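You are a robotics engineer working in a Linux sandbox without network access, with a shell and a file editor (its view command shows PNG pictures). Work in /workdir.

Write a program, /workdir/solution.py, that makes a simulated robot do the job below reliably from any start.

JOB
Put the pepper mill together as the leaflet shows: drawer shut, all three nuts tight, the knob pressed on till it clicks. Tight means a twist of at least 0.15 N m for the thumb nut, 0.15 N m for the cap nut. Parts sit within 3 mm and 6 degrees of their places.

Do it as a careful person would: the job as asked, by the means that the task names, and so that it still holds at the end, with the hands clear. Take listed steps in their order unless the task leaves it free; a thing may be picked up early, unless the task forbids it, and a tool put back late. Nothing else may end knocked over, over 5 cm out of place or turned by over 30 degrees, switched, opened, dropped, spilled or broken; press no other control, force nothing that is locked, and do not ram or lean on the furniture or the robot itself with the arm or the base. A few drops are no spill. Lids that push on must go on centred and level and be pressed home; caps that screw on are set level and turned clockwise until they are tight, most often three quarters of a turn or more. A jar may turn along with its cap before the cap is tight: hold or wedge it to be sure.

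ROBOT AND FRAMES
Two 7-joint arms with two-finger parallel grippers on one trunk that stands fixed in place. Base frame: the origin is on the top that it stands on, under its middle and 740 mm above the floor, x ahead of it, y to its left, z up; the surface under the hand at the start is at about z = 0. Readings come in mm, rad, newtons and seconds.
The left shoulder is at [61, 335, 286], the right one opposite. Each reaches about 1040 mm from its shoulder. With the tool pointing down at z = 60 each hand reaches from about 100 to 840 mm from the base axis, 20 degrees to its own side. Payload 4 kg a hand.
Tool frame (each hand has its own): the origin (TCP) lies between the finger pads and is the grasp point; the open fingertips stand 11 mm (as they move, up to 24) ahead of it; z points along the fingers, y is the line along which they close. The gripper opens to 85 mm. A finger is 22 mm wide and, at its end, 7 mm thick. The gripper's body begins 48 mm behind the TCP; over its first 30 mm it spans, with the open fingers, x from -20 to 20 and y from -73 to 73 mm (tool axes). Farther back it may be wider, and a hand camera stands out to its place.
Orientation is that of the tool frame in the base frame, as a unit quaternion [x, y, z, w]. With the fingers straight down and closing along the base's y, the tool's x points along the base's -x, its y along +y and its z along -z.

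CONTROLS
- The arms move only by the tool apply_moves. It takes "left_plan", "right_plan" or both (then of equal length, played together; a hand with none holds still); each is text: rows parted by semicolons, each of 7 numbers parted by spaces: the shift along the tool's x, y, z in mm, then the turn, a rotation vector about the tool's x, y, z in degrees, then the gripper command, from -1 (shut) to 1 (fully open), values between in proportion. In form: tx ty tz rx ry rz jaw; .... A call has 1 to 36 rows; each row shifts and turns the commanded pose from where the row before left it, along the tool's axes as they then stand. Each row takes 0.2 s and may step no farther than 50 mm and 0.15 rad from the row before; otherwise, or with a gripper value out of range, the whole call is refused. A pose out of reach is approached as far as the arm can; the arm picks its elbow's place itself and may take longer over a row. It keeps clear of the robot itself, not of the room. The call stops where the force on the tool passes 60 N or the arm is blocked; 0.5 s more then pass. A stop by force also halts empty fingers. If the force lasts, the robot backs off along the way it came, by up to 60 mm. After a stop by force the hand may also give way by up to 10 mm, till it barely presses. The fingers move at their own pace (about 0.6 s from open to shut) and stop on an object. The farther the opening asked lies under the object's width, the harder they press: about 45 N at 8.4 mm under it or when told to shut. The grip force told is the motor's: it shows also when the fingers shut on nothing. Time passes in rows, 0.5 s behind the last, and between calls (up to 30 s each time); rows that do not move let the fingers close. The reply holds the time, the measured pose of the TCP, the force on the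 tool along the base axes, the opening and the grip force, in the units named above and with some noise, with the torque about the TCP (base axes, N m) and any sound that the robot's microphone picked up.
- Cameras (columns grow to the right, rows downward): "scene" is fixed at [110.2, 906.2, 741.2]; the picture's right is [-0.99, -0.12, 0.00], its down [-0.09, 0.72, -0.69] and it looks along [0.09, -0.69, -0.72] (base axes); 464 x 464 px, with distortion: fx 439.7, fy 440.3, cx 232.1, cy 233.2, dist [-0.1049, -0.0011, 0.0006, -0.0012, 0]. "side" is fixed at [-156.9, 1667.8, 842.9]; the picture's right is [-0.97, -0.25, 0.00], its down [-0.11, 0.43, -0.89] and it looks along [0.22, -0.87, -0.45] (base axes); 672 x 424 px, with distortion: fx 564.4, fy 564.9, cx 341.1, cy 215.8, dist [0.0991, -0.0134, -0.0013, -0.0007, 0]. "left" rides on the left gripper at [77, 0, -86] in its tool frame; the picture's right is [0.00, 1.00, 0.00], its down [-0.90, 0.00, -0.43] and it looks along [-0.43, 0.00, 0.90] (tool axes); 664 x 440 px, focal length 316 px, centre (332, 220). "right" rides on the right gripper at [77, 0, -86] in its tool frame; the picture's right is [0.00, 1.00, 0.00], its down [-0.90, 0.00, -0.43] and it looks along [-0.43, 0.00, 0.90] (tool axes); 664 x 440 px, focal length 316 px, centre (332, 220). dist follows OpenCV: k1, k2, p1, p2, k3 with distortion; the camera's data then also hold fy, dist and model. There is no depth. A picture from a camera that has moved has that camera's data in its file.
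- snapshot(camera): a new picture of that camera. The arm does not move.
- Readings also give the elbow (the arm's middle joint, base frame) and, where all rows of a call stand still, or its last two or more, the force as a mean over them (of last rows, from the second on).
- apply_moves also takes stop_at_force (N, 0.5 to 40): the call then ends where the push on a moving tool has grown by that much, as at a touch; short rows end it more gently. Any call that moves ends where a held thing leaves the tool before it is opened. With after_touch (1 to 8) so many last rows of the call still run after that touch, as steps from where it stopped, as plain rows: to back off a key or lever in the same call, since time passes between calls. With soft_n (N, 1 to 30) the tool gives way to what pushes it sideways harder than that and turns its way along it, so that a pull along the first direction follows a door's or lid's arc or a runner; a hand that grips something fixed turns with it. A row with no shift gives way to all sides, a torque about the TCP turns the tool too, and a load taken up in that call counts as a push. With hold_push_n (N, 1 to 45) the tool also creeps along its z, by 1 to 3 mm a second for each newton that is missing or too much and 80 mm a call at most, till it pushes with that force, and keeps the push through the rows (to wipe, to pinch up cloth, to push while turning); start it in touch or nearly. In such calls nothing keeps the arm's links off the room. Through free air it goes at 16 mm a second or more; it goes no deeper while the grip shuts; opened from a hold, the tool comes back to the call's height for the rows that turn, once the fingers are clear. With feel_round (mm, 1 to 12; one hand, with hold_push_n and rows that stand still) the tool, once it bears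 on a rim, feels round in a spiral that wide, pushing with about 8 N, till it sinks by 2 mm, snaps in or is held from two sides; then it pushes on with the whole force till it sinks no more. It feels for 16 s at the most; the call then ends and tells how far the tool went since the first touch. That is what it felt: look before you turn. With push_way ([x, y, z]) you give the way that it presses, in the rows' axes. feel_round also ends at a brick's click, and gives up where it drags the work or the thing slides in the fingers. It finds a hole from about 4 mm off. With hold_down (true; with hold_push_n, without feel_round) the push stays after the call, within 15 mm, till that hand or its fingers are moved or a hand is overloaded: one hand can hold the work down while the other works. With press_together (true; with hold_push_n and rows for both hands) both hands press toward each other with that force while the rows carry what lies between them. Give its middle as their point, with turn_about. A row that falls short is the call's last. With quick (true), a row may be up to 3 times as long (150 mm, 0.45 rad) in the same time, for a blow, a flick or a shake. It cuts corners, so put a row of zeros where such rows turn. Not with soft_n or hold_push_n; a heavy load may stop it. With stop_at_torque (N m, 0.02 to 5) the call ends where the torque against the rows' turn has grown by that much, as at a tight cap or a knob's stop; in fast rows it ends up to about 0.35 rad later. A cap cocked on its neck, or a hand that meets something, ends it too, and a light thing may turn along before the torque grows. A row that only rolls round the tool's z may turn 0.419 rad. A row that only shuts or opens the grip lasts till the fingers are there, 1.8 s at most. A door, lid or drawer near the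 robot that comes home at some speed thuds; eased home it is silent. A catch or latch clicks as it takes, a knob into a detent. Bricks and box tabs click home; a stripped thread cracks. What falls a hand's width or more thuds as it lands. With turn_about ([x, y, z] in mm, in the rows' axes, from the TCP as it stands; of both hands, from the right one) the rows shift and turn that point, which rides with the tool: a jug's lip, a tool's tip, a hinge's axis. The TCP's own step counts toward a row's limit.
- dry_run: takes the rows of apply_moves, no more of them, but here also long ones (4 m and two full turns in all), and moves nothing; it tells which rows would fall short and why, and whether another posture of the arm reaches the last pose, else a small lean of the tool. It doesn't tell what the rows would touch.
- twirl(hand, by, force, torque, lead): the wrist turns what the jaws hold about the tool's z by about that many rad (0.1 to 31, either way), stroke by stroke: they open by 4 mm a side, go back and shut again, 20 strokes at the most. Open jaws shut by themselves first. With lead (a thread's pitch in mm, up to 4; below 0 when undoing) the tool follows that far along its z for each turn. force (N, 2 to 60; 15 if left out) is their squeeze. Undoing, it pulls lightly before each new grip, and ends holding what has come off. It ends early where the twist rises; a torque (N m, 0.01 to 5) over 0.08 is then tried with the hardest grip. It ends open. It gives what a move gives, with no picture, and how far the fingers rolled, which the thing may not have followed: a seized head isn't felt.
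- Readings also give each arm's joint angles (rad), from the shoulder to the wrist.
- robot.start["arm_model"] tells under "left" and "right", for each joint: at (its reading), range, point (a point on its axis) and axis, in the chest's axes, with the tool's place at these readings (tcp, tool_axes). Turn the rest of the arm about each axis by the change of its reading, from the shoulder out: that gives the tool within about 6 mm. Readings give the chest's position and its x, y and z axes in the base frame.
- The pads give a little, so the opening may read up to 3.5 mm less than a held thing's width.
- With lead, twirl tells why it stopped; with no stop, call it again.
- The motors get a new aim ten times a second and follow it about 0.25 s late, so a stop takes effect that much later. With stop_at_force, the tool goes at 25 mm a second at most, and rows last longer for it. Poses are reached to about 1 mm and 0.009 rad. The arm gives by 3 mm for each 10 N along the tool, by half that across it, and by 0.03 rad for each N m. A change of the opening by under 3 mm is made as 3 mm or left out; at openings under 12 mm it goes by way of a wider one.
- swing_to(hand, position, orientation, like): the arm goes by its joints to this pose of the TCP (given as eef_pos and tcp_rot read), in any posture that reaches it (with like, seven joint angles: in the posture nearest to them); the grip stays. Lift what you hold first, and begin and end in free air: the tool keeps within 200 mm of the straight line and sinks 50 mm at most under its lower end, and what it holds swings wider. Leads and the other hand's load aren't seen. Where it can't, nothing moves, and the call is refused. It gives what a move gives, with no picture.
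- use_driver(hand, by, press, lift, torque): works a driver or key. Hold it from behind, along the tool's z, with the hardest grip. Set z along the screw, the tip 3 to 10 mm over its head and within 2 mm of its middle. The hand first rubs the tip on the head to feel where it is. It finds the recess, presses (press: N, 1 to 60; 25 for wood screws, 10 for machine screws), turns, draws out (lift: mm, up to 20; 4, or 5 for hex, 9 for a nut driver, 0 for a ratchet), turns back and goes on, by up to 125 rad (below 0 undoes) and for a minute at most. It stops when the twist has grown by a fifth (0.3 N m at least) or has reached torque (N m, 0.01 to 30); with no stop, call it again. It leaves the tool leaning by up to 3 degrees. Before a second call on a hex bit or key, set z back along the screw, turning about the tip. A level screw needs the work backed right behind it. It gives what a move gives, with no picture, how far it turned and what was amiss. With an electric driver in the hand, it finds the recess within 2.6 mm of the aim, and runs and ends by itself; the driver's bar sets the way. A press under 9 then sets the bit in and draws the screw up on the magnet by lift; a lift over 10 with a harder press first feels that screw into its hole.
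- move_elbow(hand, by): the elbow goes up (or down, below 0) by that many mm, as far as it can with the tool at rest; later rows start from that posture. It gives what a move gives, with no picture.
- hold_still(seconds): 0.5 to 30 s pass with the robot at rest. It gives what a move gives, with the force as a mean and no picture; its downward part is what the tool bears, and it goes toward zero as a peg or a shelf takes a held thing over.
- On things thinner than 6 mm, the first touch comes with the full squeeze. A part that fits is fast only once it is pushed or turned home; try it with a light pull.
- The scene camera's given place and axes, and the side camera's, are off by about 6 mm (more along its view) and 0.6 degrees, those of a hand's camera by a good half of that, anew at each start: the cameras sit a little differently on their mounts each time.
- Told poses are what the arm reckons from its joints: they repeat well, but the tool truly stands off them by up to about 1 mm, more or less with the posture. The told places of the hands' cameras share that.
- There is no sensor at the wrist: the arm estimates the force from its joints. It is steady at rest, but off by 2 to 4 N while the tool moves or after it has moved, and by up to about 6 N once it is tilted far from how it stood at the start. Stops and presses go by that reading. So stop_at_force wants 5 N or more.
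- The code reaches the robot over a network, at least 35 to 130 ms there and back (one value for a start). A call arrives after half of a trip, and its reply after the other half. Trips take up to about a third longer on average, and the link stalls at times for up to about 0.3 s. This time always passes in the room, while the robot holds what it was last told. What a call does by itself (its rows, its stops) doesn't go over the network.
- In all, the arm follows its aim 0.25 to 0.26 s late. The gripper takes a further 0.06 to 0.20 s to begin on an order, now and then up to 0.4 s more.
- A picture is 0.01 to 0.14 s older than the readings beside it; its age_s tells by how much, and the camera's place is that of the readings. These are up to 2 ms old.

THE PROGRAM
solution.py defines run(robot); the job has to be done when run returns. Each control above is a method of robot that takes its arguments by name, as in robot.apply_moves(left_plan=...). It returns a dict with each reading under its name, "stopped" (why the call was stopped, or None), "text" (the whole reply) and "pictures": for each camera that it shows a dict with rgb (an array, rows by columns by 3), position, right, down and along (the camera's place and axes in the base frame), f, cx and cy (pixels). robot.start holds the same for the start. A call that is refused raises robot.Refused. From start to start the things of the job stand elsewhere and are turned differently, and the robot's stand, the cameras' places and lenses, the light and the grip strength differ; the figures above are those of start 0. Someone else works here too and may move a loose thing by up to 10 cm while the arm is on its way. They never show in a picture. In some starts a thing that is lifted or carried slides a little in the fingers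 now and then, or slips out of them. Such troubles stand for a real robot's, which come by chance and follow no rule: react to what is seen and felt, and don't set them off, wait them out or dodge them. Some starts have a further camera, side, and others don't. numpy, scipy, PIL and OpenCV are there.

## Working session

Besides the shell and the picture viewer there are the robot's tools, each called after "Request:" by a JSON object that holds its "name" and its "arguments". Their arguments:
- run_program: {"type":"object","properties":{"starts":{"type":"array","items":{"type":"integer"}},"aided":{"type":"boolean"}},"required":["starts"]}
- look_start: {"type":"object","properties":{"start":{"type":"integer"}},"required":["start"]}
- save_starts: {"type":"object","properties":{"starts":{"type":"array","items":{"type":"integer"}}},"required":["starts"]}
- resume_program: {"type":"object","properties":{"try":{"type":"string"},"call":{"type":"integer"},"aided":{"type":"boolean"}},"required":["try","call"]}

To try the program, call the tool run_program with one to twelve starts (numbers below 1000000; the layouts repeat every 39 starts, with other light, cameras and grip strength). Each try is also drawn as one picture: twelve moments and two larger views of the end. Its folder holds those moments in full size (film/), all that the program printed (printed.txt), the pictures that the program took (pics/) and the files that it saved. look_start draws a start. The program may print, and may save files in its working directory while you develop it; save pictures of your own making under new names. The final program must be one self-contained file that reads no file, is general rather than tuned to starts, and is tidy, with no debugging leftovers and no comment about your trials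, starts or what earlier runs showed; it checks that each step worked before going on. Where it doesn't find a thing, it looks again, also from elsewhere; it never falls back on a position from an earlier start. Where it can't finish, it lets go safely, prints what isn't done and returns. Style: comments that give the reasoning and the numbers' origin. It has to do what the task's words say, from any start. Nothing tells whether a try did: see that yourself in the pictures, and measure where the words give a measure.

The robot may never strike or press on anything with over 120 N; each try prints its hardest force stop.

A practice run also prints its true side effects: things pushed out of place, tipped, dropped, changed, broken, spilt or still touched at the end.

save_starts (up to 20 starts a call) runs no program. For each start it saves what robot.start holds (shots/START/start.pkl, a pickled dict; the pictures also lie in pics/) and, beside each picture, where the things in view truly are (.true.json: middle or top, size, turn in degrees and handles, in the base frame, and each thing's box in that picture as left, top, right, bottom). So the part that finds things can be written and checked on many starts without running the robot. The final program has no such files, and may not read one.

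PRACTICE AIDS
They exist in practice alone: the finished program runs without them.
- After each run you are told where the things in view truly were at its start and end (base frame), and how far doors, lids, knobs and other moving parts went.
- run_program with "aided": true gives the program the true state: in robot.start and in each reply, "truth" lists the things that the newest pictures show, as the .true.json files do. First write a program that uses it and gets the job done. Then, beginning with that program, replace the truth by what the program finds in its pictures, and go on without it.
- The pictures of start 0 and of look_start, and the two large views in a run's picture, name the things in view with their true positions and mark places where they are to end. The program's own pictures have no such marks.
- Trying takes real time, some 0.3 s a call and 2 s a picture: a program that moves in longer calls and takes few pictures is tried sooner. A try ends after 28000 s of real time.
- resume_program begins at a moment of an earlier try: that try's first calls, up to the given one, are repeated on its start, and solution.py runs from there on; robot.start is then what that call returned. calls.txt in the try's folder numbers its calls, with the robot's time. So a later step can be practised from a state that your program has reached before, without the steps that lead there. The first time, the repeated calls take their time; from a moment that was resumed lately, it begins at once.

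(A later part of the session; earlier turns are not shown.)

Request:
{"name": "run_program", "arguments": {"starts": [4,8,12,19,27,31,1,0], "aided": true}}

```text
start 4: the program ran to its end; ended at 1292 s after 569 calls; force stops 0; side effects: none; picture: runs/009_start4/film.png
truly, at the start (base frame, mm): mill case middle [352.0, -205.0, 61.0], turned 17.0 degrees; mill drawer middle [193.0, -78.0, 20.0], turned 143.0 degrees; ring burr middle [282.0, -320.0, 11.0], turned 158.0 degrees; burr shaft middle [185.0, -234.0, 46.0], turned 33.0 degrees; hopper middle [619.0, -268.0, 15.0], turned 76.0 degrees; bridge bar middle [-104.0, -51.0, 5.0], turned 109.0 degrees; spacer sleeve middle [210.0, 172.0, 9.0], turned 79.0 degrees; crank middle [408.0, -374.0, 12.0], turned -55.0 degrees; thumb nut middle [59.0, -79.0, 7.0], turned 80.0 degrees; thumb nut middle [70.0, 176.0, 7.0], turned 78.0 degrees; cap nut middle [298.0, -399.0, 10.0], turned -122.0 degrees; wooden knob middle [354.0, -446.0, 15.0], turned 66.0 degrees; leaflet middle [483.0, 5.0, 133.0], turned -47.0 degrees
truly, at the end (base frame, mm): mill case middle [347.0, -213.0, 61.0], turned 88.0 degrees; mill drawer middle [369.0, -214.0, 30.0], turned 88.0 degrees; ring burr middle [347.0, -213.0, 69.0], turned -32.0 degrees; burr shaft middle [347.0, -214.0, 102.0], turned 134.0 degrees; hopper middle [347.0, -214.0, 85.0], turned 178.0 degrees; bridge bar middle [348.0, -214.0, 105.0], turned -92.0 degrees; spacer sleeve middle [210.0, 172.0, 9.0], turned 79.0 degrees; crank middle [527.0, -326.0, 12.0], turned -50.0 degrees; thumb nut middle [349.0, -167.0, 117.0], turned -76.0 degrees; thumb nut middle [346.0, -259.0, 117.0], turned -64.0 degrees; cap nut middle [298.0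, -399.0, 10.0], turned -122.0 degrees; wooden knob middle [354.0, -446.0, 15.0], turned 66.0 degrees; leaflet middle [483.0, 5.0, 133.0], turned -47.0 degrees
make_room: the crank or a neighbour of it has been moved
slide_drawer: the drawer has caught
slide_drawer: the drawer has caught
Not done: spacer, crank, cap nut, knob

start 8: the program ran to its end; ended at 421 s after 287 calls; force stops 0; side effects: mill drawer is still touched; picture: runs/009_start8/film.png
truly, at the start (base frame, mm): mill case middle [324.0, 172.0, 61.0], turned -41.0 degrees; mill drawer middle [446.0, 332.0, 20.0], turned -62.0 degrees; ring burr middle [203.0, 2.0, 11.0], turned 139.0 degrees; burr shaft middle [206.0, -117.0, 46.0], turned 46.0 degrees; hopper middle [-63.0, 118.0, 15.0], turned -173.0 degrees; bridge bar middle [540.0, 230.0, 5.0], turned 15.0 degrees; spacer sleeve middle [498.0, 441.0, 9.0], turned -20.0 degrees; crank middle [368.0, 0.0, 12.0], turned 24.0 degrees; thumb nut middle [404.0, 79.0, 7.0], turned -71.0 degrees; thumb nut middle [703.0, 199.0, 7.0], turned 98.0 degrees; cap nut middle [73.0, 52.0, 10.0], turned -69.0 degrees; wooden knob middle [142.0, -174.0, 15.0], turned -148.0 degrees; leaflet middle [574.0, -23.0, 133.0], turned -136.0 degrees
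truly, at the end (base frame, mm): mill case middle [337.0, 186.0, 61.0], turned -41.0 degrees; mill drawer middle [183.0, 467.0, 397.0], turned 125.0 degrees; ring burr middle [99.0, -110.0, 11.0], turned 111.0 degrees; burr shaft middle [206.0, -117.0, 46.0], turned 46.0 degrees; hopper middle [-63.0, 118.0, 15.0], turned -173.0 degrees; bridge bar middle [540.0, 230.0, 5.0], turned 15.0 degrees; spacer sleeve middle [498.0, 441.0, 9.0], turned -20.0 degrees; crank middle [370.0, -2.0, 12.0], turned 30.0 degrees; thumb nut middle [404.0, 79.0, 7.0], turned -71.0 degrees; thumb nut middle [703.0, 199.0, 7.0], turned 98.0 degrees; cap nut middle [73.0, 52.0, 10.0], turned -69.0 degrees; wooden knob middle [142.0, -174.0, 15.0], turned -148.0 degrees
slide_drawer: the drawer is not where it was
slide_drawer: the drawer has caught
slide_drawer: the drawer has slid in the fingers
Not done: drawer, ring burr, shaft, hopper, bridge, thumb nut 1, thumb nut 2, spacer, crank, cap nut, knob

start 12: the program ran to its end; ended at 656 s after 458 calls; force stops 0; side effects: mill drawer is still touched; picture: runs/009_start12/film.png
truly, at the start (base frame, mm): mill case middle [311.0, -145.0, 61.0], turned -41.0 degrees; mill drawer middle [158.0, -60.0, 20.0], turned -163.0 degrees; ring burr middle [379.0, -388.0, 11.0], turned -173.0 degrees; burr shaft middle [505.0, -270.0, 46.0], turned -117.0 degrees; hopper middle [491.0, -392.0, 15.0], turned 139.0 degrees; bridge bar middle [230.0, 58.0, 5.0], turned -61.0 degrees; spacer sleeve middle [130.0, 213.0, 9.0], turned 52.0 degrees; crank middle [649.0, -243.0, 12.0], turned -112.0 degrees; thumb nut middle [4.0, -151.0, 7.0], turned 179.0 degrees; thumb nut middle [175.0, -200.0, 7.0], turned -116.0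 degrees; cap nut middle [478.0, -176.0, 10.0], turned 5.0 degrees; wooden knob middle [133.0, -256.0, 15.0], turned -128.0 degrees; leaflet middle [482.0, 19.0, 133.0], turned -45.0 degrees
truly, at the end (base frame, mm): mill case middle [356.0, -114.0, 61.0], turned -38.0 degrees; mill drawer middle [225.0, 251.0, 401.0], turned 46.0 degrees; ring burr middle [379.0, -388.0, 11.0], turned -173.0 degrees; burr shaft middle [505.0, -270.0, 46.0], turned -117.0 degrees; hopper middle [491.0, -392.0, 15.0], turned 139.0 degrees; bridge bar middle [230.0, 58.0, 5.0], turned -61.0 degrees; spacer sleeve middle [130.0, 213.0, 9.0], turned 52.0 degrees; crank middle [649.0, -243.0, 12.0], turned -112.0 degrees; thumb nut middle [4.0, -151.0, 7.0], turned 179.0 degrees; thumb nut middle [175.0, -200.0, 7.0], turned -116.0 degrees; cap nut middle [478.0, -176.0, 10.0], turned 5.0 degrees; wooden knob middle [133.0, -256.0, 15.0], turned -128.0 degrees; leaflet middle [482.0, 20.0, 133.0], turned -45.0 degrees
slide_drawer: the case is not where it was
slide_drawer: the case is not where it was
slide_drawer: the case is not where it was
Not done: drawer, ring burr, shaft, hopper, bridge, thumb nut 1, thumb nut 2, spacer, crank, cap nut, knob

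start 19: the program ran to its end; ended at 1575 s after 891 calls; force stops 0; side effects: none; picture: runs/009_start19/film.png
truly, at the start (base frame, mm): mill case middle [267.0, 134.0, 61.0], turned 38.0 degrees; mill drawer middle [463.0, 348.0, 20.0], turned 39.0 degrees; ring burr middle [300.0, 328.0, 11.0], turned -52.0 degrees; burr shaft middle [111.0, 174.0, 46.0], turned -77.0 degrees; hopper middle [158.0, 4.0, 15.0], turned 28.0 degrees; bridge bar middle [556.0, 450.0, 5.0], turned 86.0 degrees; spacer sleeve middle [391.0, 507.0, 9.0], turned 166.0 degrees; crank middle [-61.0, 157.0, 12.0], turned -151.0 degrees; thumb nut middle [340.0, 400.0, 7.0], turned 156.0 degrees; thumb nut middle [319.0, 623.0, 7.0], turned -143.0 degrees; cap nut middle [200.0, 249.0, 10.0], turned 14.0 degrees; wooden knob middle [13.0, 110.0, 15.0], turned 135.0 degrees; leaflet middle [471.0, 36.0, 133.0], turned -136.0 degrees
truly, at the end (base frame, mm): mill case middle [389.0, 244.0, 61.0], turned -53.0 degrees; mill drawer middle [372.0, 231.0, 30.0], turned -53.0 degrees; ring burr middle [389.0, 244.0, 69.0], turned -23.0 degrees; burr shaft middle [389.0, 244.0, 102.0], turned -113.0 degrees; hopper middle [389.0, 244.0, 85.0], turned -53.0 degrees; bridge bar middle [389.0, 245.0, 105.0], turned 127.0 degrees; spacer sleeve middle [389.0, 244.0, 119.0], turned 52.0 degrees; crank middle [376.0, 212.0, 135.0], turned -113.0 degrees; thumb nut middle [417.0, 207.0, 117.0], turned 179.0 degrees; thumb nut middle [361.0, 280.0, 117.0], turned 28.0 degrees; cap nut middle [200.0, 249.0, 10.0], turned 14.0 degrees; wooden knob middle [13.0, 110.0, 15.0], turned 135.0 degrees
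fit_crank: the crank does not sit as it should
fit_crank: swing_to was refused: it found no way there; nothing moved
fit_crank: swing_to was refused: it found no way there; nothing moved
Not done: crank, cap nut, knob

start 27: the program ran to its end; ended at 1701 s after 675 calls; force stops 0; side effects: none; picture: runs/009_start27/film.png
truly, at the start (base frame, mm): mill case middle [253.0, 108.0, 61.0], turned 135.0 degrees; mill drawer middle [428.0, 290.0, 20.0], turned -135.0 degrees; ring burr middle [-33.0, -106.0, 11.0], turned -20.0 degrees; burr shaft middle [272.0, -25.0, 46.0], turned 137.0 degrees; hopper middle [2.0, 167.0, 15.0], turned 125.0 degrees; bridge bar middle [345.0, 200.0, 5.0], turned -21.0 degrees; spacer sleeve middle [262.0, 260.0, 9.0], turned -89.0 degrees; crank middle [124.0, 178.0, 12.0], turned 53.0 degrees; thumb nut middle [312.0, 293.0, 7.0], turned 5.0 degrees; thumb nut middle [381.0, 382.0, 7.0], turned 12.0 degrees; cap nut middle [225.0, -82.0, 10.0], turned -51.0 degrees; wooden knob middle [187.0, -122.0, 15.0], turned 84.0 degrees; leaflet middle [514.0, 11.0, 133.0], turned -135.0 degrees
truly, at the end (base frame, mm): mill case middle [246.0, 103.0, 61.0], turned 136.0 degrees; mill drawer middle [261.0, 118.0, 30.0], turned 136.0 degrees; ring burr middle [246.0, 102.0, 69.0], turned 0.0 degrees; burr shaft middle [246.0, 103.0, 102.0], turned 126.0 degrees; hopper middle [246.0, 102.0, 85.0], turned 165.0 degrees; bridge bar middle [246.0, 103.0, 105.0], turned -45.0 degrees; spacer sleeve middle [245.0, 103.0, 119.0], turned -74.0 degrees; crank middle [221.0, 128.0, 139.0], turned 135.0 degrees; thumb nut middle [213.0, 135.0, 118.0], turned -76.0 degrees; thumb nut middle [279.0, 70.0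, 117.0], turned 139.0 degrees; cap nut middle [244.0, 104.0, 148.0], turned -91.0 degrees; wooden knob middle [196.0, 152.0, 151.0], turned 119.0 degrees
slide_drawer: the drawer has caught
slide_drawer: the drawer has caught
slide_drawer: the case is not where it was

start 31: the program ran to its end; ended at 1531 s after 932 calls; force stops 0; side effects: none; picture: runs/009_start31/film.png
truly, at the start (base frame, mm): mill case middle [201.0, -185.0, 61.0], turned -4.0 degrees; mill drawer middle [178.0, 38.0, 20.0], turned -157.0 degrees; ring burr middle [217.0, -481.0, 11.0], turned 179.0 degrees; burr shaft middle [72.0, -134.0, 46.0], turned -117.0 degrees; hopper middle [307.0, -339.0, 15.0], turned -64.0 degrees; bridge bar middle [316.0, 131.0, 5.0], turned -120.0 degrees; spacer sleeve middle [221.0, 208.0, 9.0], turned 5.0 degrees; crank middle [152.0, -377.0, 12.0], turned -101.0 degrees; thumb nut middle [320.0, 35.0, 7.0], turned -99.0 degrees; thumb nut middle [318.0, -41.0, 7.0], turned 18.0 degrees; cap nut middle [274.0, -456.0, 10.0], turned -1.0 degrees; wooden knob middle [-48.0, -317.0, 15.0], turned 100.0 degrees; leaflet middle [486.0, -266.0, 133.0], turned -92.0 degrees
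truly, at the end (base frame, mm): mill case middle [218.0, 64.0, 61.0], turned -4.0 degrees; mill drawer middle [209.0, -59.0, 20.0], turned -4.0 degrees; ring burr middle [218.0, 65.0, 69.0], turned -94.0 degrees; burr shaft middle [218.0, 64.0, 102.0], turned -35.0 degrees; hopper middle [218.0, 64.0, 85.0], turned -4.0 degrees; bridge bar middle [162.0, -141.0, 5.0], turned 155.0 degrees; spacer sleeve middle [221.0, 208.0, 9.0], turned 5.0 degrees; crank middle [152.0, -377.0, 12.0], turned -101.0 degrees; thumb nut middle [320.0, 35.0, 7.0], turned -99.0 degrees; thumb nut middle [318.0, -41.0, 7.0], turned 18.0 degrees; cap nut middle [274.0, -456.0, 10.0], turned -1.0 degrees; wooden knob middle [-48.0, -317.0, 15.0], turned 100.0 degrees
slide_drawer: the case is not where it was
stack: the ring burr or a neighbour of it has been moved
stack: the bridge catches 47 mm over its place
Not done: bridge, thumb nut 1, thumb nut 2, spacer, crank, cap nut, knob

start 1: the program ran to its end; ended at 1826 s after 1108 calls; force stops 0; side effects: none; picture: runs/009_start1/film.png
truly, at the start (base frame, mm): mill case middle [93.0, -130.0, 61.0], turned 81.0 degrees; mill drawer middle [276.0, 316.0, 20.0], turned -79.0 degrees; ring burr middle [248.0, 35.0, 11.0], turned 69.0 degrees; burr shaft middle [282.0, 144.0, 46.0], turned -112.0 degrees; hopper middle [231.0, -198.0, 15.0], turned 173.0 degrees; bridge bar middle [438.0, 344.0, 5.0], turned -7.0 degrees; spacer sleeve middle [309.0, 215.0, 9.0], turned 76.0 degrees; crank middle [138.0, 17.0, 12.0], turned -123.0 degrees; thumb nut middle [416.0, 432.0, 7.0], turned 78.0 degrees; thumb nut middle [137.0, 128.0, 7.0], turned -12.0 degrees; cap nut middle [366.0, -107.0, 10.0], turned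 163.0 degrees; wooden knob middle [228.0, -68.0, 15.0], turned -73.0 degrees; leaflet middle [547.0, 21.0, 133.0], turned -91.0 degrees
truly, at the end (base frame, mm): mill case middle [330.0, -135.0, 61.0], turned 180.0 degrees; mill drawer middle [331.0, -113.0, 30.0], turned 180.0 degrees; ring burr middle [330.0, -135.0, 69.0], turned -46.0 degrees; burr shaft middle [330.0, -135.0, 102.0], turned -165.0 degrees; hopper middle [331.0, -135.0, 85.0], turned 120.0 degrees; bridge bar middle [330.0, -135.0, 105.0], turned 0.0 degrees; spacer sleeve middle [309.0, 215.0, 9.0], turned 76.0 degrees; crank middle [138.0, 17.0, 12.0], turned -123.0 degrees; thumb nut middle [284.0, -134.0, 119.0], turned 141.0 degrees; thumb nut middle [334.0, -20.0, 11.0], turned 21.0 degrees; cap nut middle [374.0, 199.0, 10.0], turned -179.0 degrees; wooden knob middle [228.0, -68.0, 15.0], turned -73.0 degrees
make_room: the cap nut or a neighbour of it has been moved
slide_drawer: the drawer has caught
slide_drawer: the case is not where it was
Not done: thumb nut 1, thumb nut 2, spacer, crank, cap nut, knob

start 0: the program ran to its end; ended at 4084 s after 1429 calls; force stops 0; side effects: none; picture: runs/009_start0/film.png
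truly, at the start (base frame, mm): mill case middle [334.0, 337.0, 61.0], turned 29.0 degrees; mill drawer middle [101.0, 544.0, 20.0], turned -172.0 degrees; ring burr middle [164.0, -27.0, 11.0], turned -10.0 degrees; burr shaft middle [228.0, 17.0, 46.0], turned -129.0 degrees; hopper middle [219.0, -244.0, 15.0], turned -151.0 degrees; bridge bar middle [396.0, 92.0, 5.0], turned 119.0 degrees; spacer sleeve middle [263.0, 559.0, 9.0], turned 147.0 degrees; crank middle [243.0, 101.0, 12.0], turned 91.0 degrees; thumb nut middle [342.0, 476.0, 7.0], turned -129.0 degrees; thumb nut middle [157.0, 344.0, 7.0], turned -161.0 degrees; cap nut middle [384.0, -95.0, 10.0], turned 74.0 degrees; wooden knob middle [265.0, -163.0, 15.0], turned -7.0 degrees; leaflet middle [565.0, 198.0, 133.0], turned -94.0 degrees
truly, at the end (base frame, mm): mill case middle [407.0, 255.0, 61.0], turned -135.0 degrees; mill drawer middle [391.0, 272.0, 30.0], turned -136.0 degrees; ring burr middle [407.0, 256.0, 69.0], turned -8.0 degrees; burr shaft middle [406.0, 256.0, 102.0], turned 125.0 degrees; hopper middle [407.0, 256.0, 85.0], turned 150.0 degrees; bridge bar middle [407.0, 256.0, 105.0], turned 44.0 degrees; spacer sleeve middle [406.0, 255.0, 119.0], turned 162.0 degrees; crank middle [382.0, 232.0, 140.0], turned -135.0 degrees; thumb nut middle [374.0, 223.0, 117.0], turned -150.0 degrees; thumb nut middle [440.0, 287.0, 117.0], turned -25.0 degrees; cap nut middle [406.0, 255.0, 148.0], turned -1.0 degrees; wooden knob middle [295.0, 39.0, 15.0], turned 17.0 degrees
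thumb_nuts: the thumb nut 2 or a neighbour of it has been moved
thumb_nuts: the case is not where it was
thumb_nuts: the case is not where it was
Not done: knob
```

```bash
cd /workdir; ls; wc -l src/*.py dev/*.py; ls runs | tail -20
```

```text
dev
pics
runs
shots
solution.py
src
start0
    83 src/00_head.py
   134 src/10_shape.py
   112 src/15_parts.py
   170 src/20_view.py
   140 src/30_arm.py
   281 src/40_hand.py
    12 src/50_spot.py
   158 src/60_find.py
   216 src/70_handle.py
   430 src/80_steps.py
    42 src/90_run.py
     9 dev/a3.py
    53 dev/base0.py
    24 dev/d1.py
    15 dev/d10.py
    36 dev/d2.py
    31 dev/d3.py
    28 dev/d4.py
    17 dev/d5.py
    12 dev/d6.py
    16 dev/d7.py
    12 dev/d8.py
    21 dev/d9.py
    33 dev/dims.py
    29 dev/dims2.py
    20 dev/drawlay.py
    84 dev/fake.py
    38 dev/kin0.py
    13 dev/lay.py
    59 dev/logwrap.py
    13 dev/mont.py
     6 dev/smoke.py
    49 dev/t1.py
    84 dev/t2.py
    41 dev/t3.py
    26 dev/t4.py
    53 dev/t5.py
    46 dev/u.py
    34 dev/why.py
  2680 total
004_start29
005_start23
005_start29
005_start38
005_start6
006_start14
006_start18
006_start25
007_start14
007_start18
007_start25
008_start25
009_start0
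009_start1
009_start12
009_start19
009_start27
009_start31
009_start4
009_start8
```

```bash
cd /workdir; cat src/00_head.py src/10_shape.py src/15_parts.py
```

```text
import heapq
import itertools
from collections import namedtuple
from contextlib import contextmanager

import cv2
import numpy as np
from scipy import ndimage
from scipy.spatial.distance import cdist
from scipy.spatial.transform import Rotation

HANDS = ("left", "right")
X, Y, Z = np.eye(3)


# ----------------------------------------------------------------------------
# Poses: 4 x 4 matrices, in mm and (where given as numbers) degrees
# ----------------------------------------------------------------------------

def pose(place=(0, 0, 0), axes=np.eye(3)):
    T = np.eye(4)
    T[:3, :3], T[:3, 3] = axes, place
    return T


def shift(x=0.0, y=0.0, z=0.0):
    return pose((x, y, z))


def turn(axis, degrees):
    return pose(axes=Rotation.from_rotvec(np.radians(degrees) * np.asarray(axis)).as_matrix())


def nudge(step):
    """The pose of a small step: three mm and a rotation vector in rad."""
    return pose(step[:3], Rotation.from_rotvec(step[3:]).as_matrix())


def step_of(T):
    return np.r_[T[:3, 3], Rotation.from_matrix(T[:3, :3]).as_rotvec()]


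def inv(T):
    return pose(-T[:3, :3].T @ T[:3, 3], T[:3, :3].T)


def carry(T, points):
    return np.asarray(points, float) @ T[:3, :3].T + T[:3, 3]


def norm(v):
    return np.sqrt(np.square(v).sum(-1))


def unit(v):
    v = np.asarray(v, float)
    return v / np.maximum(norm(v), 1e-9)[..., None]


def heading(v):
    return np.degrees(np.arctan2(v[1], v[0]))


def wrap(degrees, period=360.0):
    return (degrees + period / 2) % period - period / 2


def lean(T):
    """Degrees between a pose's z and straight up."""
    return np.degrees(np.arccos(np.clip(T[2, 2], -1, 1)))


def standing(x, y, yaw=0.0, z=0.0):
    return shift(x, y, z) @ turn(Z, yaw)


def yaw_of(T):
    return heading(T[:3, 0])


def tool_down(place, yaw, tilt=0.0):
    """Fingers down, the camera's side of the hand toward the heading yaw; a tilt swings them that way."""
    return pose(place) @ turn(Z, yaw) @ turn(X, 180) @ turn(Y, tilt)


# ----------------------------------------------------------------------------
# Shapes: what the pictures are compared with
# ----------------------------------------------------------------------------

class Piece:
    """A profile of (r, z) corners swept round a rectangle of half sizes a, b.

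    With a = b = 0 that is a turned part, with a thin profile a box. The
    profile runs outward along the bottom, up the outside and back in.
    """
    CELL = 0.1  # mm: the raster of the profile, for the inside test

    def __init__(self, profile, a=0.0, b=0.0, at=np.eye(4), hole=False):
        self.profile, self.half = np.array(profile, float), np.array([a, b])
        self.at, self.back, self.hole = at, inv(at), hole
        self.low = np.array([0.0, self.profile[:, 1].min() - self.CELL])
        cells = np.round((self.profile - self.low) / self.CELL).astype(np.int32)
        self.raster = np.zeros(cells.max(0)[::-1] + 2, np.uint8)
        cv2.fillPoly(self.raster, [cells], 1)

    def inside(self, points):
        p = carry(self.back, points)
        r = norm(np.maximum(np.abs(p[..., :2]) - self.half, 0))
        rows, cols = self.raster.shape
        row = np.clip((p[..., 2] - self.low[1]) / self.CELL + 0.5, 0, rows - 1).astype(int)
        return self.raster[row, np.minimum(r / self.CELL + 0.5, cols - 1).astype(int)] > 0

    def outline(self, count):
        """Points of the rectangle, the outward way at each, and that of the facet after it."""
        if self.half.any():
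            per = 2 if self.profile[:, 0].max() < 0.1 else 5
            angles = np.concatenate([np.linspace(k, k + 1, per) for k in range(4)]) * np.pi / 2
            base = np.repeat([[1, 1], [-1, 1], [-1, -1], [1, -1]], per, 0) * self.half
        else:
            angles = np.arange(count) * 2 * np.pi / count
            base = np.zeros((count, 2))
        between = (angles + np.r_[angles[1:], 2 * np.pi]) / 2
        ways = [np.c_[np.cos(a), np.sin(a), 0 * a] for a in (angles, between)]
        return np.c_[base, 0 * angles], ways[0], ways[1]

    def corners(self, count=12):
        base, out, _ = self.outline(count)
        return carry(self.at, [base + r * out + z * Z for r, z in self.profile])

    def edges(self, spacing):
        """Samples of all facet edges: point, direction and the normals on both sides."""
        count = 4 * int(np.clip(self.profile[:, 0].max() * np.pi / 2 / spacing, 6, 16))
        base, out, facet = self.outline(count)
        rings = [base + r * out + z * Z for r, z in self.profile]
        run = unit(np.roll(self.profile, -1, 0) - self.profile)
        normals = [dz * facet - dr * Z for dr, dz in run]
        lines = []
        for i, (r, _) in enumerate(self.profile):
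            ring, above = rings[i], rings[(i + 1) % len(rings)]
            if r > 0:
                lines += zip(ring, np.roll(ring, -1, 0), normals[i - 1], normals[i])
            if abs(run[i, 1]) > 0.01 and max(r, self.profile[(i + 1) % len(rings), 0]) > 0:
                every = 2 if len(ring) == 8 else 1  # a box's corner is one sharp edge
                lines += list(zip(ring, above, np.roll(normals[i], every, 0), normals[i]))[every - 1::every]
        samples, owed = [], 0.0
        for p, q, n1, n2 in lines:
            owed += norm(q - p) / spacing
            n = max(round(owed), 0)
            owed -= n
            samples += [(p + (q - p) * (k + 0.5) / n, unit(q - p), n1, n2) for k in range(n)]
        samples = np.array(samples) @ self.at[:3, :3].T
        samples[:, 0] += self.at[:3, 3]
        return samples


def box(x0, x1, y0, y1, z0, z1, r=0.0, hole=False):
    """A box, its edges rounded by r."""
    if r:
        arc = [(r * np.sin(a) + 0.01, r - r * np.cos(a)) for a in np.radians([0, 30, 60, 90])]
    else:
        arc = [(0.01, 0)]
    profile = [(0, z0)] + [(d, z0 + h) for d, h in arc] + [(d, z1 - h) for d, h in arc[::-1]] + [(0, z1)]
    return Piece(profile, (x1 - x0) / 2 - r, (y1 - y0) / 2 - r, shift((x0 + x1) / 2, (y0 + y1) / 2), hole)


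def rod(r, z0, z1, x=0.0, hole=False):
    return Piece([(0, z0), (r, z0), (r, z1), (0, z1)], at=shift(x), hole=hole)


class Shape:
    """Pieces joined, with holes taken out; z = 0 is where it stands."""

    def __init__(self, pieces, spacing=1.5):
        self.solids = [p for p in pieces if not p.hole]
        self.holes = [p for p in pieces if p.hole]
        self.hull = np.concatenate([p.corners().reshape(-1, 3) for p in self.solids])
        self.low, self.high = self.hull.min(0), self.hull.max(0)
        self.middle = (self.low + self.high) / 2
        kept = []
        for piece in pieces:
            samples = piece.edges(spacing)
            within = samples[:, 0] - 0.25 * (samples[:, 2] + samples[:, 3])
            covered = np.zeros(len(samples), bool)
            for other in self.solids if piece.hole else pieces:
                if other is not piece:
                    covered |= other.inside(within)
            samples = samples[covered == piece.hole]
            sharp = (samples[:, 2] * samples[:, 3]).sum(1) < 0.6
            kept.append((samples, sharp, np.full(len(samples), piece.hole)))
        self.samples, self.sharp, self.of_hole = (np.concatenate(c) for c in zip(*kept))
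        points = self.samples[:, 0]
        self.sparse = points[np.unique(np.round(points / 14), axis=0, return_index=True)[1]]

    def inside(self, points):
        found = np.any([p.inside(points) for p in self.solids], 0)
        for hole in self.holes:
            found &= ~hole.inside(points)
        return found

    def hides(self, points, eye):
        """Whether the shape stands between each point and the eye (all in its own frame)."""
        way = unit(eye - points) + 1e-9
        t0, t1 = (self.low - points) / way, (self.high - points) / way
        near = np.maximum(np.minimum(t0, t1).max(1), 1.0)
        far = np.minimum(np.maximum(t0, t1).min(1), norm(eye - points))
        hidden = far > near
        t = near[hidden, None] + (far - near)[hidden, None] * np.linspace(0.01, 0.99, 24) ** 1.5
        hidden[hidden] = self.inside(points[hidden, None] + t[..., None] * way[hidden, None]).any(1)
        return hidden

    def seen_edges(self, eye):
        """Points and directions of the outline and the sharp edges that show from the eye."""
        point, along, n1, n2 = self.samples.transpose(1, 0, 2)
        front1, front2 = ((eye - point) * n1).sum(1) > 0, ((eye - point) * n2).sum(1) > 0
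        shown = np.where(self.of_hole, self.sharp, (front1 != front2) | (self.sharp & front1))
        shown[shown] = ~self.hides((point + 0.15 * (n1 + n2))[shown], eye)
        return point[shown], along[shown]


# ----------------------------------------------------------------------------
# The mill: its parts as measured in close pictures, their places as the leaflet shows them
# ----------------------------------------------------------------------------

POST_X, POST_TOP = 46.0, 121.0   # the two threaded posts, in the case's frame
SHAFT_FOOT, SHAFT_TOP = 56.0, 147.0
SQUARE_FOOT, SQUARE_TOP = 127.0, 136.0  # the shaft's 7 mm square, which takes the crank
CRANK_REACH = 68.0               # from the square hole to the knob's pin
RUN_DOWN = 6.0                   # a nut rests this high on its thread's first turn; the pitch is 1 mm


def case_shape():
    posts = [Piece([(0, 68), (7, 68), (7, 71.5), (2.9, 71.5), (2.9, 118.5), (1.8, 120), (0, 120)], at=shift(x))
             for x in (-POST_X, POST_X)]
    seat = Piece([(0, 50), (16, 50), (16, 57), (20.6, 57), (20.6, 68), (0, 68)], hole=True)
    return Shape([box(-62, 62, -62, 62, 0, 8, 2), box(-55, -43, -55, 55, 8, 50.3), box(43, 55, -55, 55, 8, 50.3),
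                  box(-44, 44, 43, 55, 8, 50.3), box(-59, 59, -59, 59, 50.3, 68),
                  seat, rod(23.7, 67.6, 68, hole=True)] + posts, 2.5)


def drawer_shape():
    wall = [(0, 0), (3.4, 0), (4.8, 0.6), (5.4, 2), (5.4, 33.2), (5.1, 34.2), (4.4, 34.9), (3.4, 35.2), (2, 35.2),
            (1, 34.9), (0.3, 34.2), (0.11, 33.2), (0.11, 4), (0, 4)]
    knob = [(0, 42), (4.2, 42), (4.2, 51), (8.6, 51), (8.6, 60.5), (7.1, 62), (0, 62)]
    return Shape([Piece(wall, 36.6, 42.7, shift(0, 13.9)), box(-49, 49, -42, -34.2, 0, 39.6, 2),
                  Piece(knob, at=shift(z=21) @ turn(X, 90))], 2.5)


def shaft_shape():
    """The square is drawn round: it is too small and shiny to be seen, and is felt for instead."""
    return turned((0, 0), (12.5, 0), (13.5, 1), (13.5, 6), (6, 23), (5, 25), (5, 72), (3.9, 72), (3.9, 81),
                  (3, 81), (3, 90), (2, 91), (0, 91))


def bridge_shape():
    return Shape([box(-56.5, 56.5, -10.9, 10.9, 0, 10), rod(5.6, 0, 10, hole=True),
                  rod(3.8, 0, 10, POST_X, hole=True), rod(3.8, 0, 10, -POST_X, hole=True)])


def crank_shape():
    return Shape([box(-11, 11, -11, 11, 0, 9), box(10, CRANK_REACH, -7, 7, 0, 8.9), rod(10, 0, 9, CRANK_REACH),
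                  rod(3, 9, 24, CRANK_REACH), box(-3.9, 3.9, -3.9, 3.9, 0, 9, hole=True)], 1.2)


def turned(*profile):
    return Shape([Piece(profile)], 1.2 if max(profile)[0] < 15 else 1.8)


# A place for the fingers: the middle of where they touch, the width there, and the line along which
# they close (None: any line across a turned part).
Hold = namedtuple("Hold", "point width across", defaults=[None])

# A way to lie on the table after a fall: tipped about an own axis by so many degrees. Turned back
# by the second angle and let go, the part comes to stand, or at least to lie on its side.
Rest = namedtuple("Rest", "axis tipped back")
UPRIGHT, ON_SIDE, ON_HEAD = Rest(Y, 0, 0), Rest(Y, 90, 90), Rest(Y, 180, 90)


class Part:
    """One loose part: what it is like, where it belongs and where it was last seen."""

    def __init__(self, name, shape, colour, symmetry, goal, holds, tips, ledges=(), rests=()):
        self.name, self.shape, self.colour, self.rests = name, shape, colour, rests
        self.symmetry = symmetry  # degrees after which it looks the same again; 0 if it is round
        self.goal = goal          # its final pose in the case's frame
        self.holds = holds        # it is fitted by the first, from above
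        self.tips = tips          # the fingertips then end at this height on it, clear of what lies under it
        self.ledges = ledges      # heights of its foot at which it may catch on its way down
        self.pose = None          # where it was last seen
        self.found = False        # whether it is taken to be there still
        self.seat = None          # once it is on the mill, its pose in the case's frame
        self.done = False         # home, and for a nut tight


def mill_parts():
    """The parts by name, in the leaflet's order."""
    ring = turned((14.4, 0), (19.6, 0), (20, 1), (20, 19), (19.1, 22), (16.6, 22), (14.4, 8))
    hopper = turned((20.7, 0), (24.3, 0), (24.3, 11), (34, 27.6), (35.3, 28), (35.7, 28.8), (35.5, 29.4),
                    (35.1, 29.8), (34.5, 30), (33.7, 29.6), (33.3, 28.8), (20.5, 12))
    thumb = turned((3.2, 0), (7.5, 0), (7.5, 3), (10.8, 4.6), (10.8, 13), (9.8, 14), (3.2, 14))
    spacer = turned((5.3, 0), (8.8, 0), (8.8, 17), (5.3, 17))
    cap = turned((3.3, 0), (9, 0), (10.9, 2.5), (10.9, 13), (8, 17), (4, 18.7), (0, 19), (0, 13), (3.3, 13))
    knob = turned((3.2, 0), (8, 0), (8, 5), (13, 13), (13, 22), (9, 28), (5, 29.7), (0, 30), (0, 16), (3.2, 16))
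    on_shaft = (SHAFT_TOP, SQUARE_TOP, SQUARE_FOOT)
    parts = [
        # The case is held with one finger in the burr's seat and one outside its top, or by a post.
        Part("case", case_shape(), "walnut", 360, np.eye(4),
             [Hold((0, y, 64), 41.8, Y) for y in (38.1, -38.1)] + [Hold((x, 0, 88), 6, X) for x in (46, -46)], 60),
        Part("drawer", drawer_shape(), "oak", 360, shift(0, -20.8, 8),
             [Hold((0, -57.5, 21), 17.2, X)] + [Hold((x, 5, 22), 5.4, X) for x in (39.3, -39.3)], 14),
        Part("ring burr", ring, "steel", 0, shift(z=58), [Hold((0, 0, 11), 40)], 12, [68], [ON_SIDE, ON_HEAD]),
        Part("shaft", shaft_shape(), "steel", 0, shift(z=SHAFT_FOOT), [Hold((0, 0, 48), 10)], 54, [80, 66],
             [Rest(Y, 97, 97)]),
        Part("hopper", hopper, "brass", 0, shift(z=70), [Hold((0, 0, 28.5), 72), Hold((0, 0, 4), 48.6)], 21, [80],
             [Rest(Y, 68, 68), Rest(Y, 180, 112)]),
        Part("bridge", bridge_shape(), "black", 180, shift(z=100),
             [Hold((x, 0, 6), 22, Y) for x in (0, 45, -45)] + [Hold((20, 0, 5), 10, Z)],
             2, [*on_shaft, POST_TOP], [Rest(X, 90, 45)]),
        *(Part(f"thumb nut {k}", thumb, "brass", 0, shift(x, 0, 110), [Hold((0, 0, 9), 21.8)], 4.5, [POST_TOP],
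               [ON_SIDE, ON_HEAD]) for k, x in ((1, POST_X), (2, -POST_X))),
        Part("spacer", spacer, "blue", 0, shift(z=110), [Hold((0, 0, 8.5), 17.8)], 3, on_shaft, [ON_SIDE]),
        Part("crank", crank_shape(), "red", 360, shift(z=SQUARE_FOOT),
             [Hold((0, 0, 5), 22, Y), Hold((35, 0, 5), 14, Y), Hold((35, 0, 4.5), 9, Z), Hold((CRANK_REACH, 0, 17), 6)],
             1.8, on_shaft[:2], [Rest(X, 90, 45), Rest(-X, 90, 45), Rest(Y, 169, 98)]),
        Part("cap nut", cap, "black", 0, shift(z=SQUARE_TOP), [Hold((0, 0, 8), 21.8)], 4, [SHAFT_TOP],
             [ON_SIDE, ON_HEAD]),
        Part("knob", knob, "walnut", 0, shift(CRANK_REACH, 0, SQUARE_TOP), [Hold((0, 0, 17), 26)], 9, [151],
             [ON_SIDE, ON_HEAD]),
    ]
    return {part.name: part for part in parts}
```

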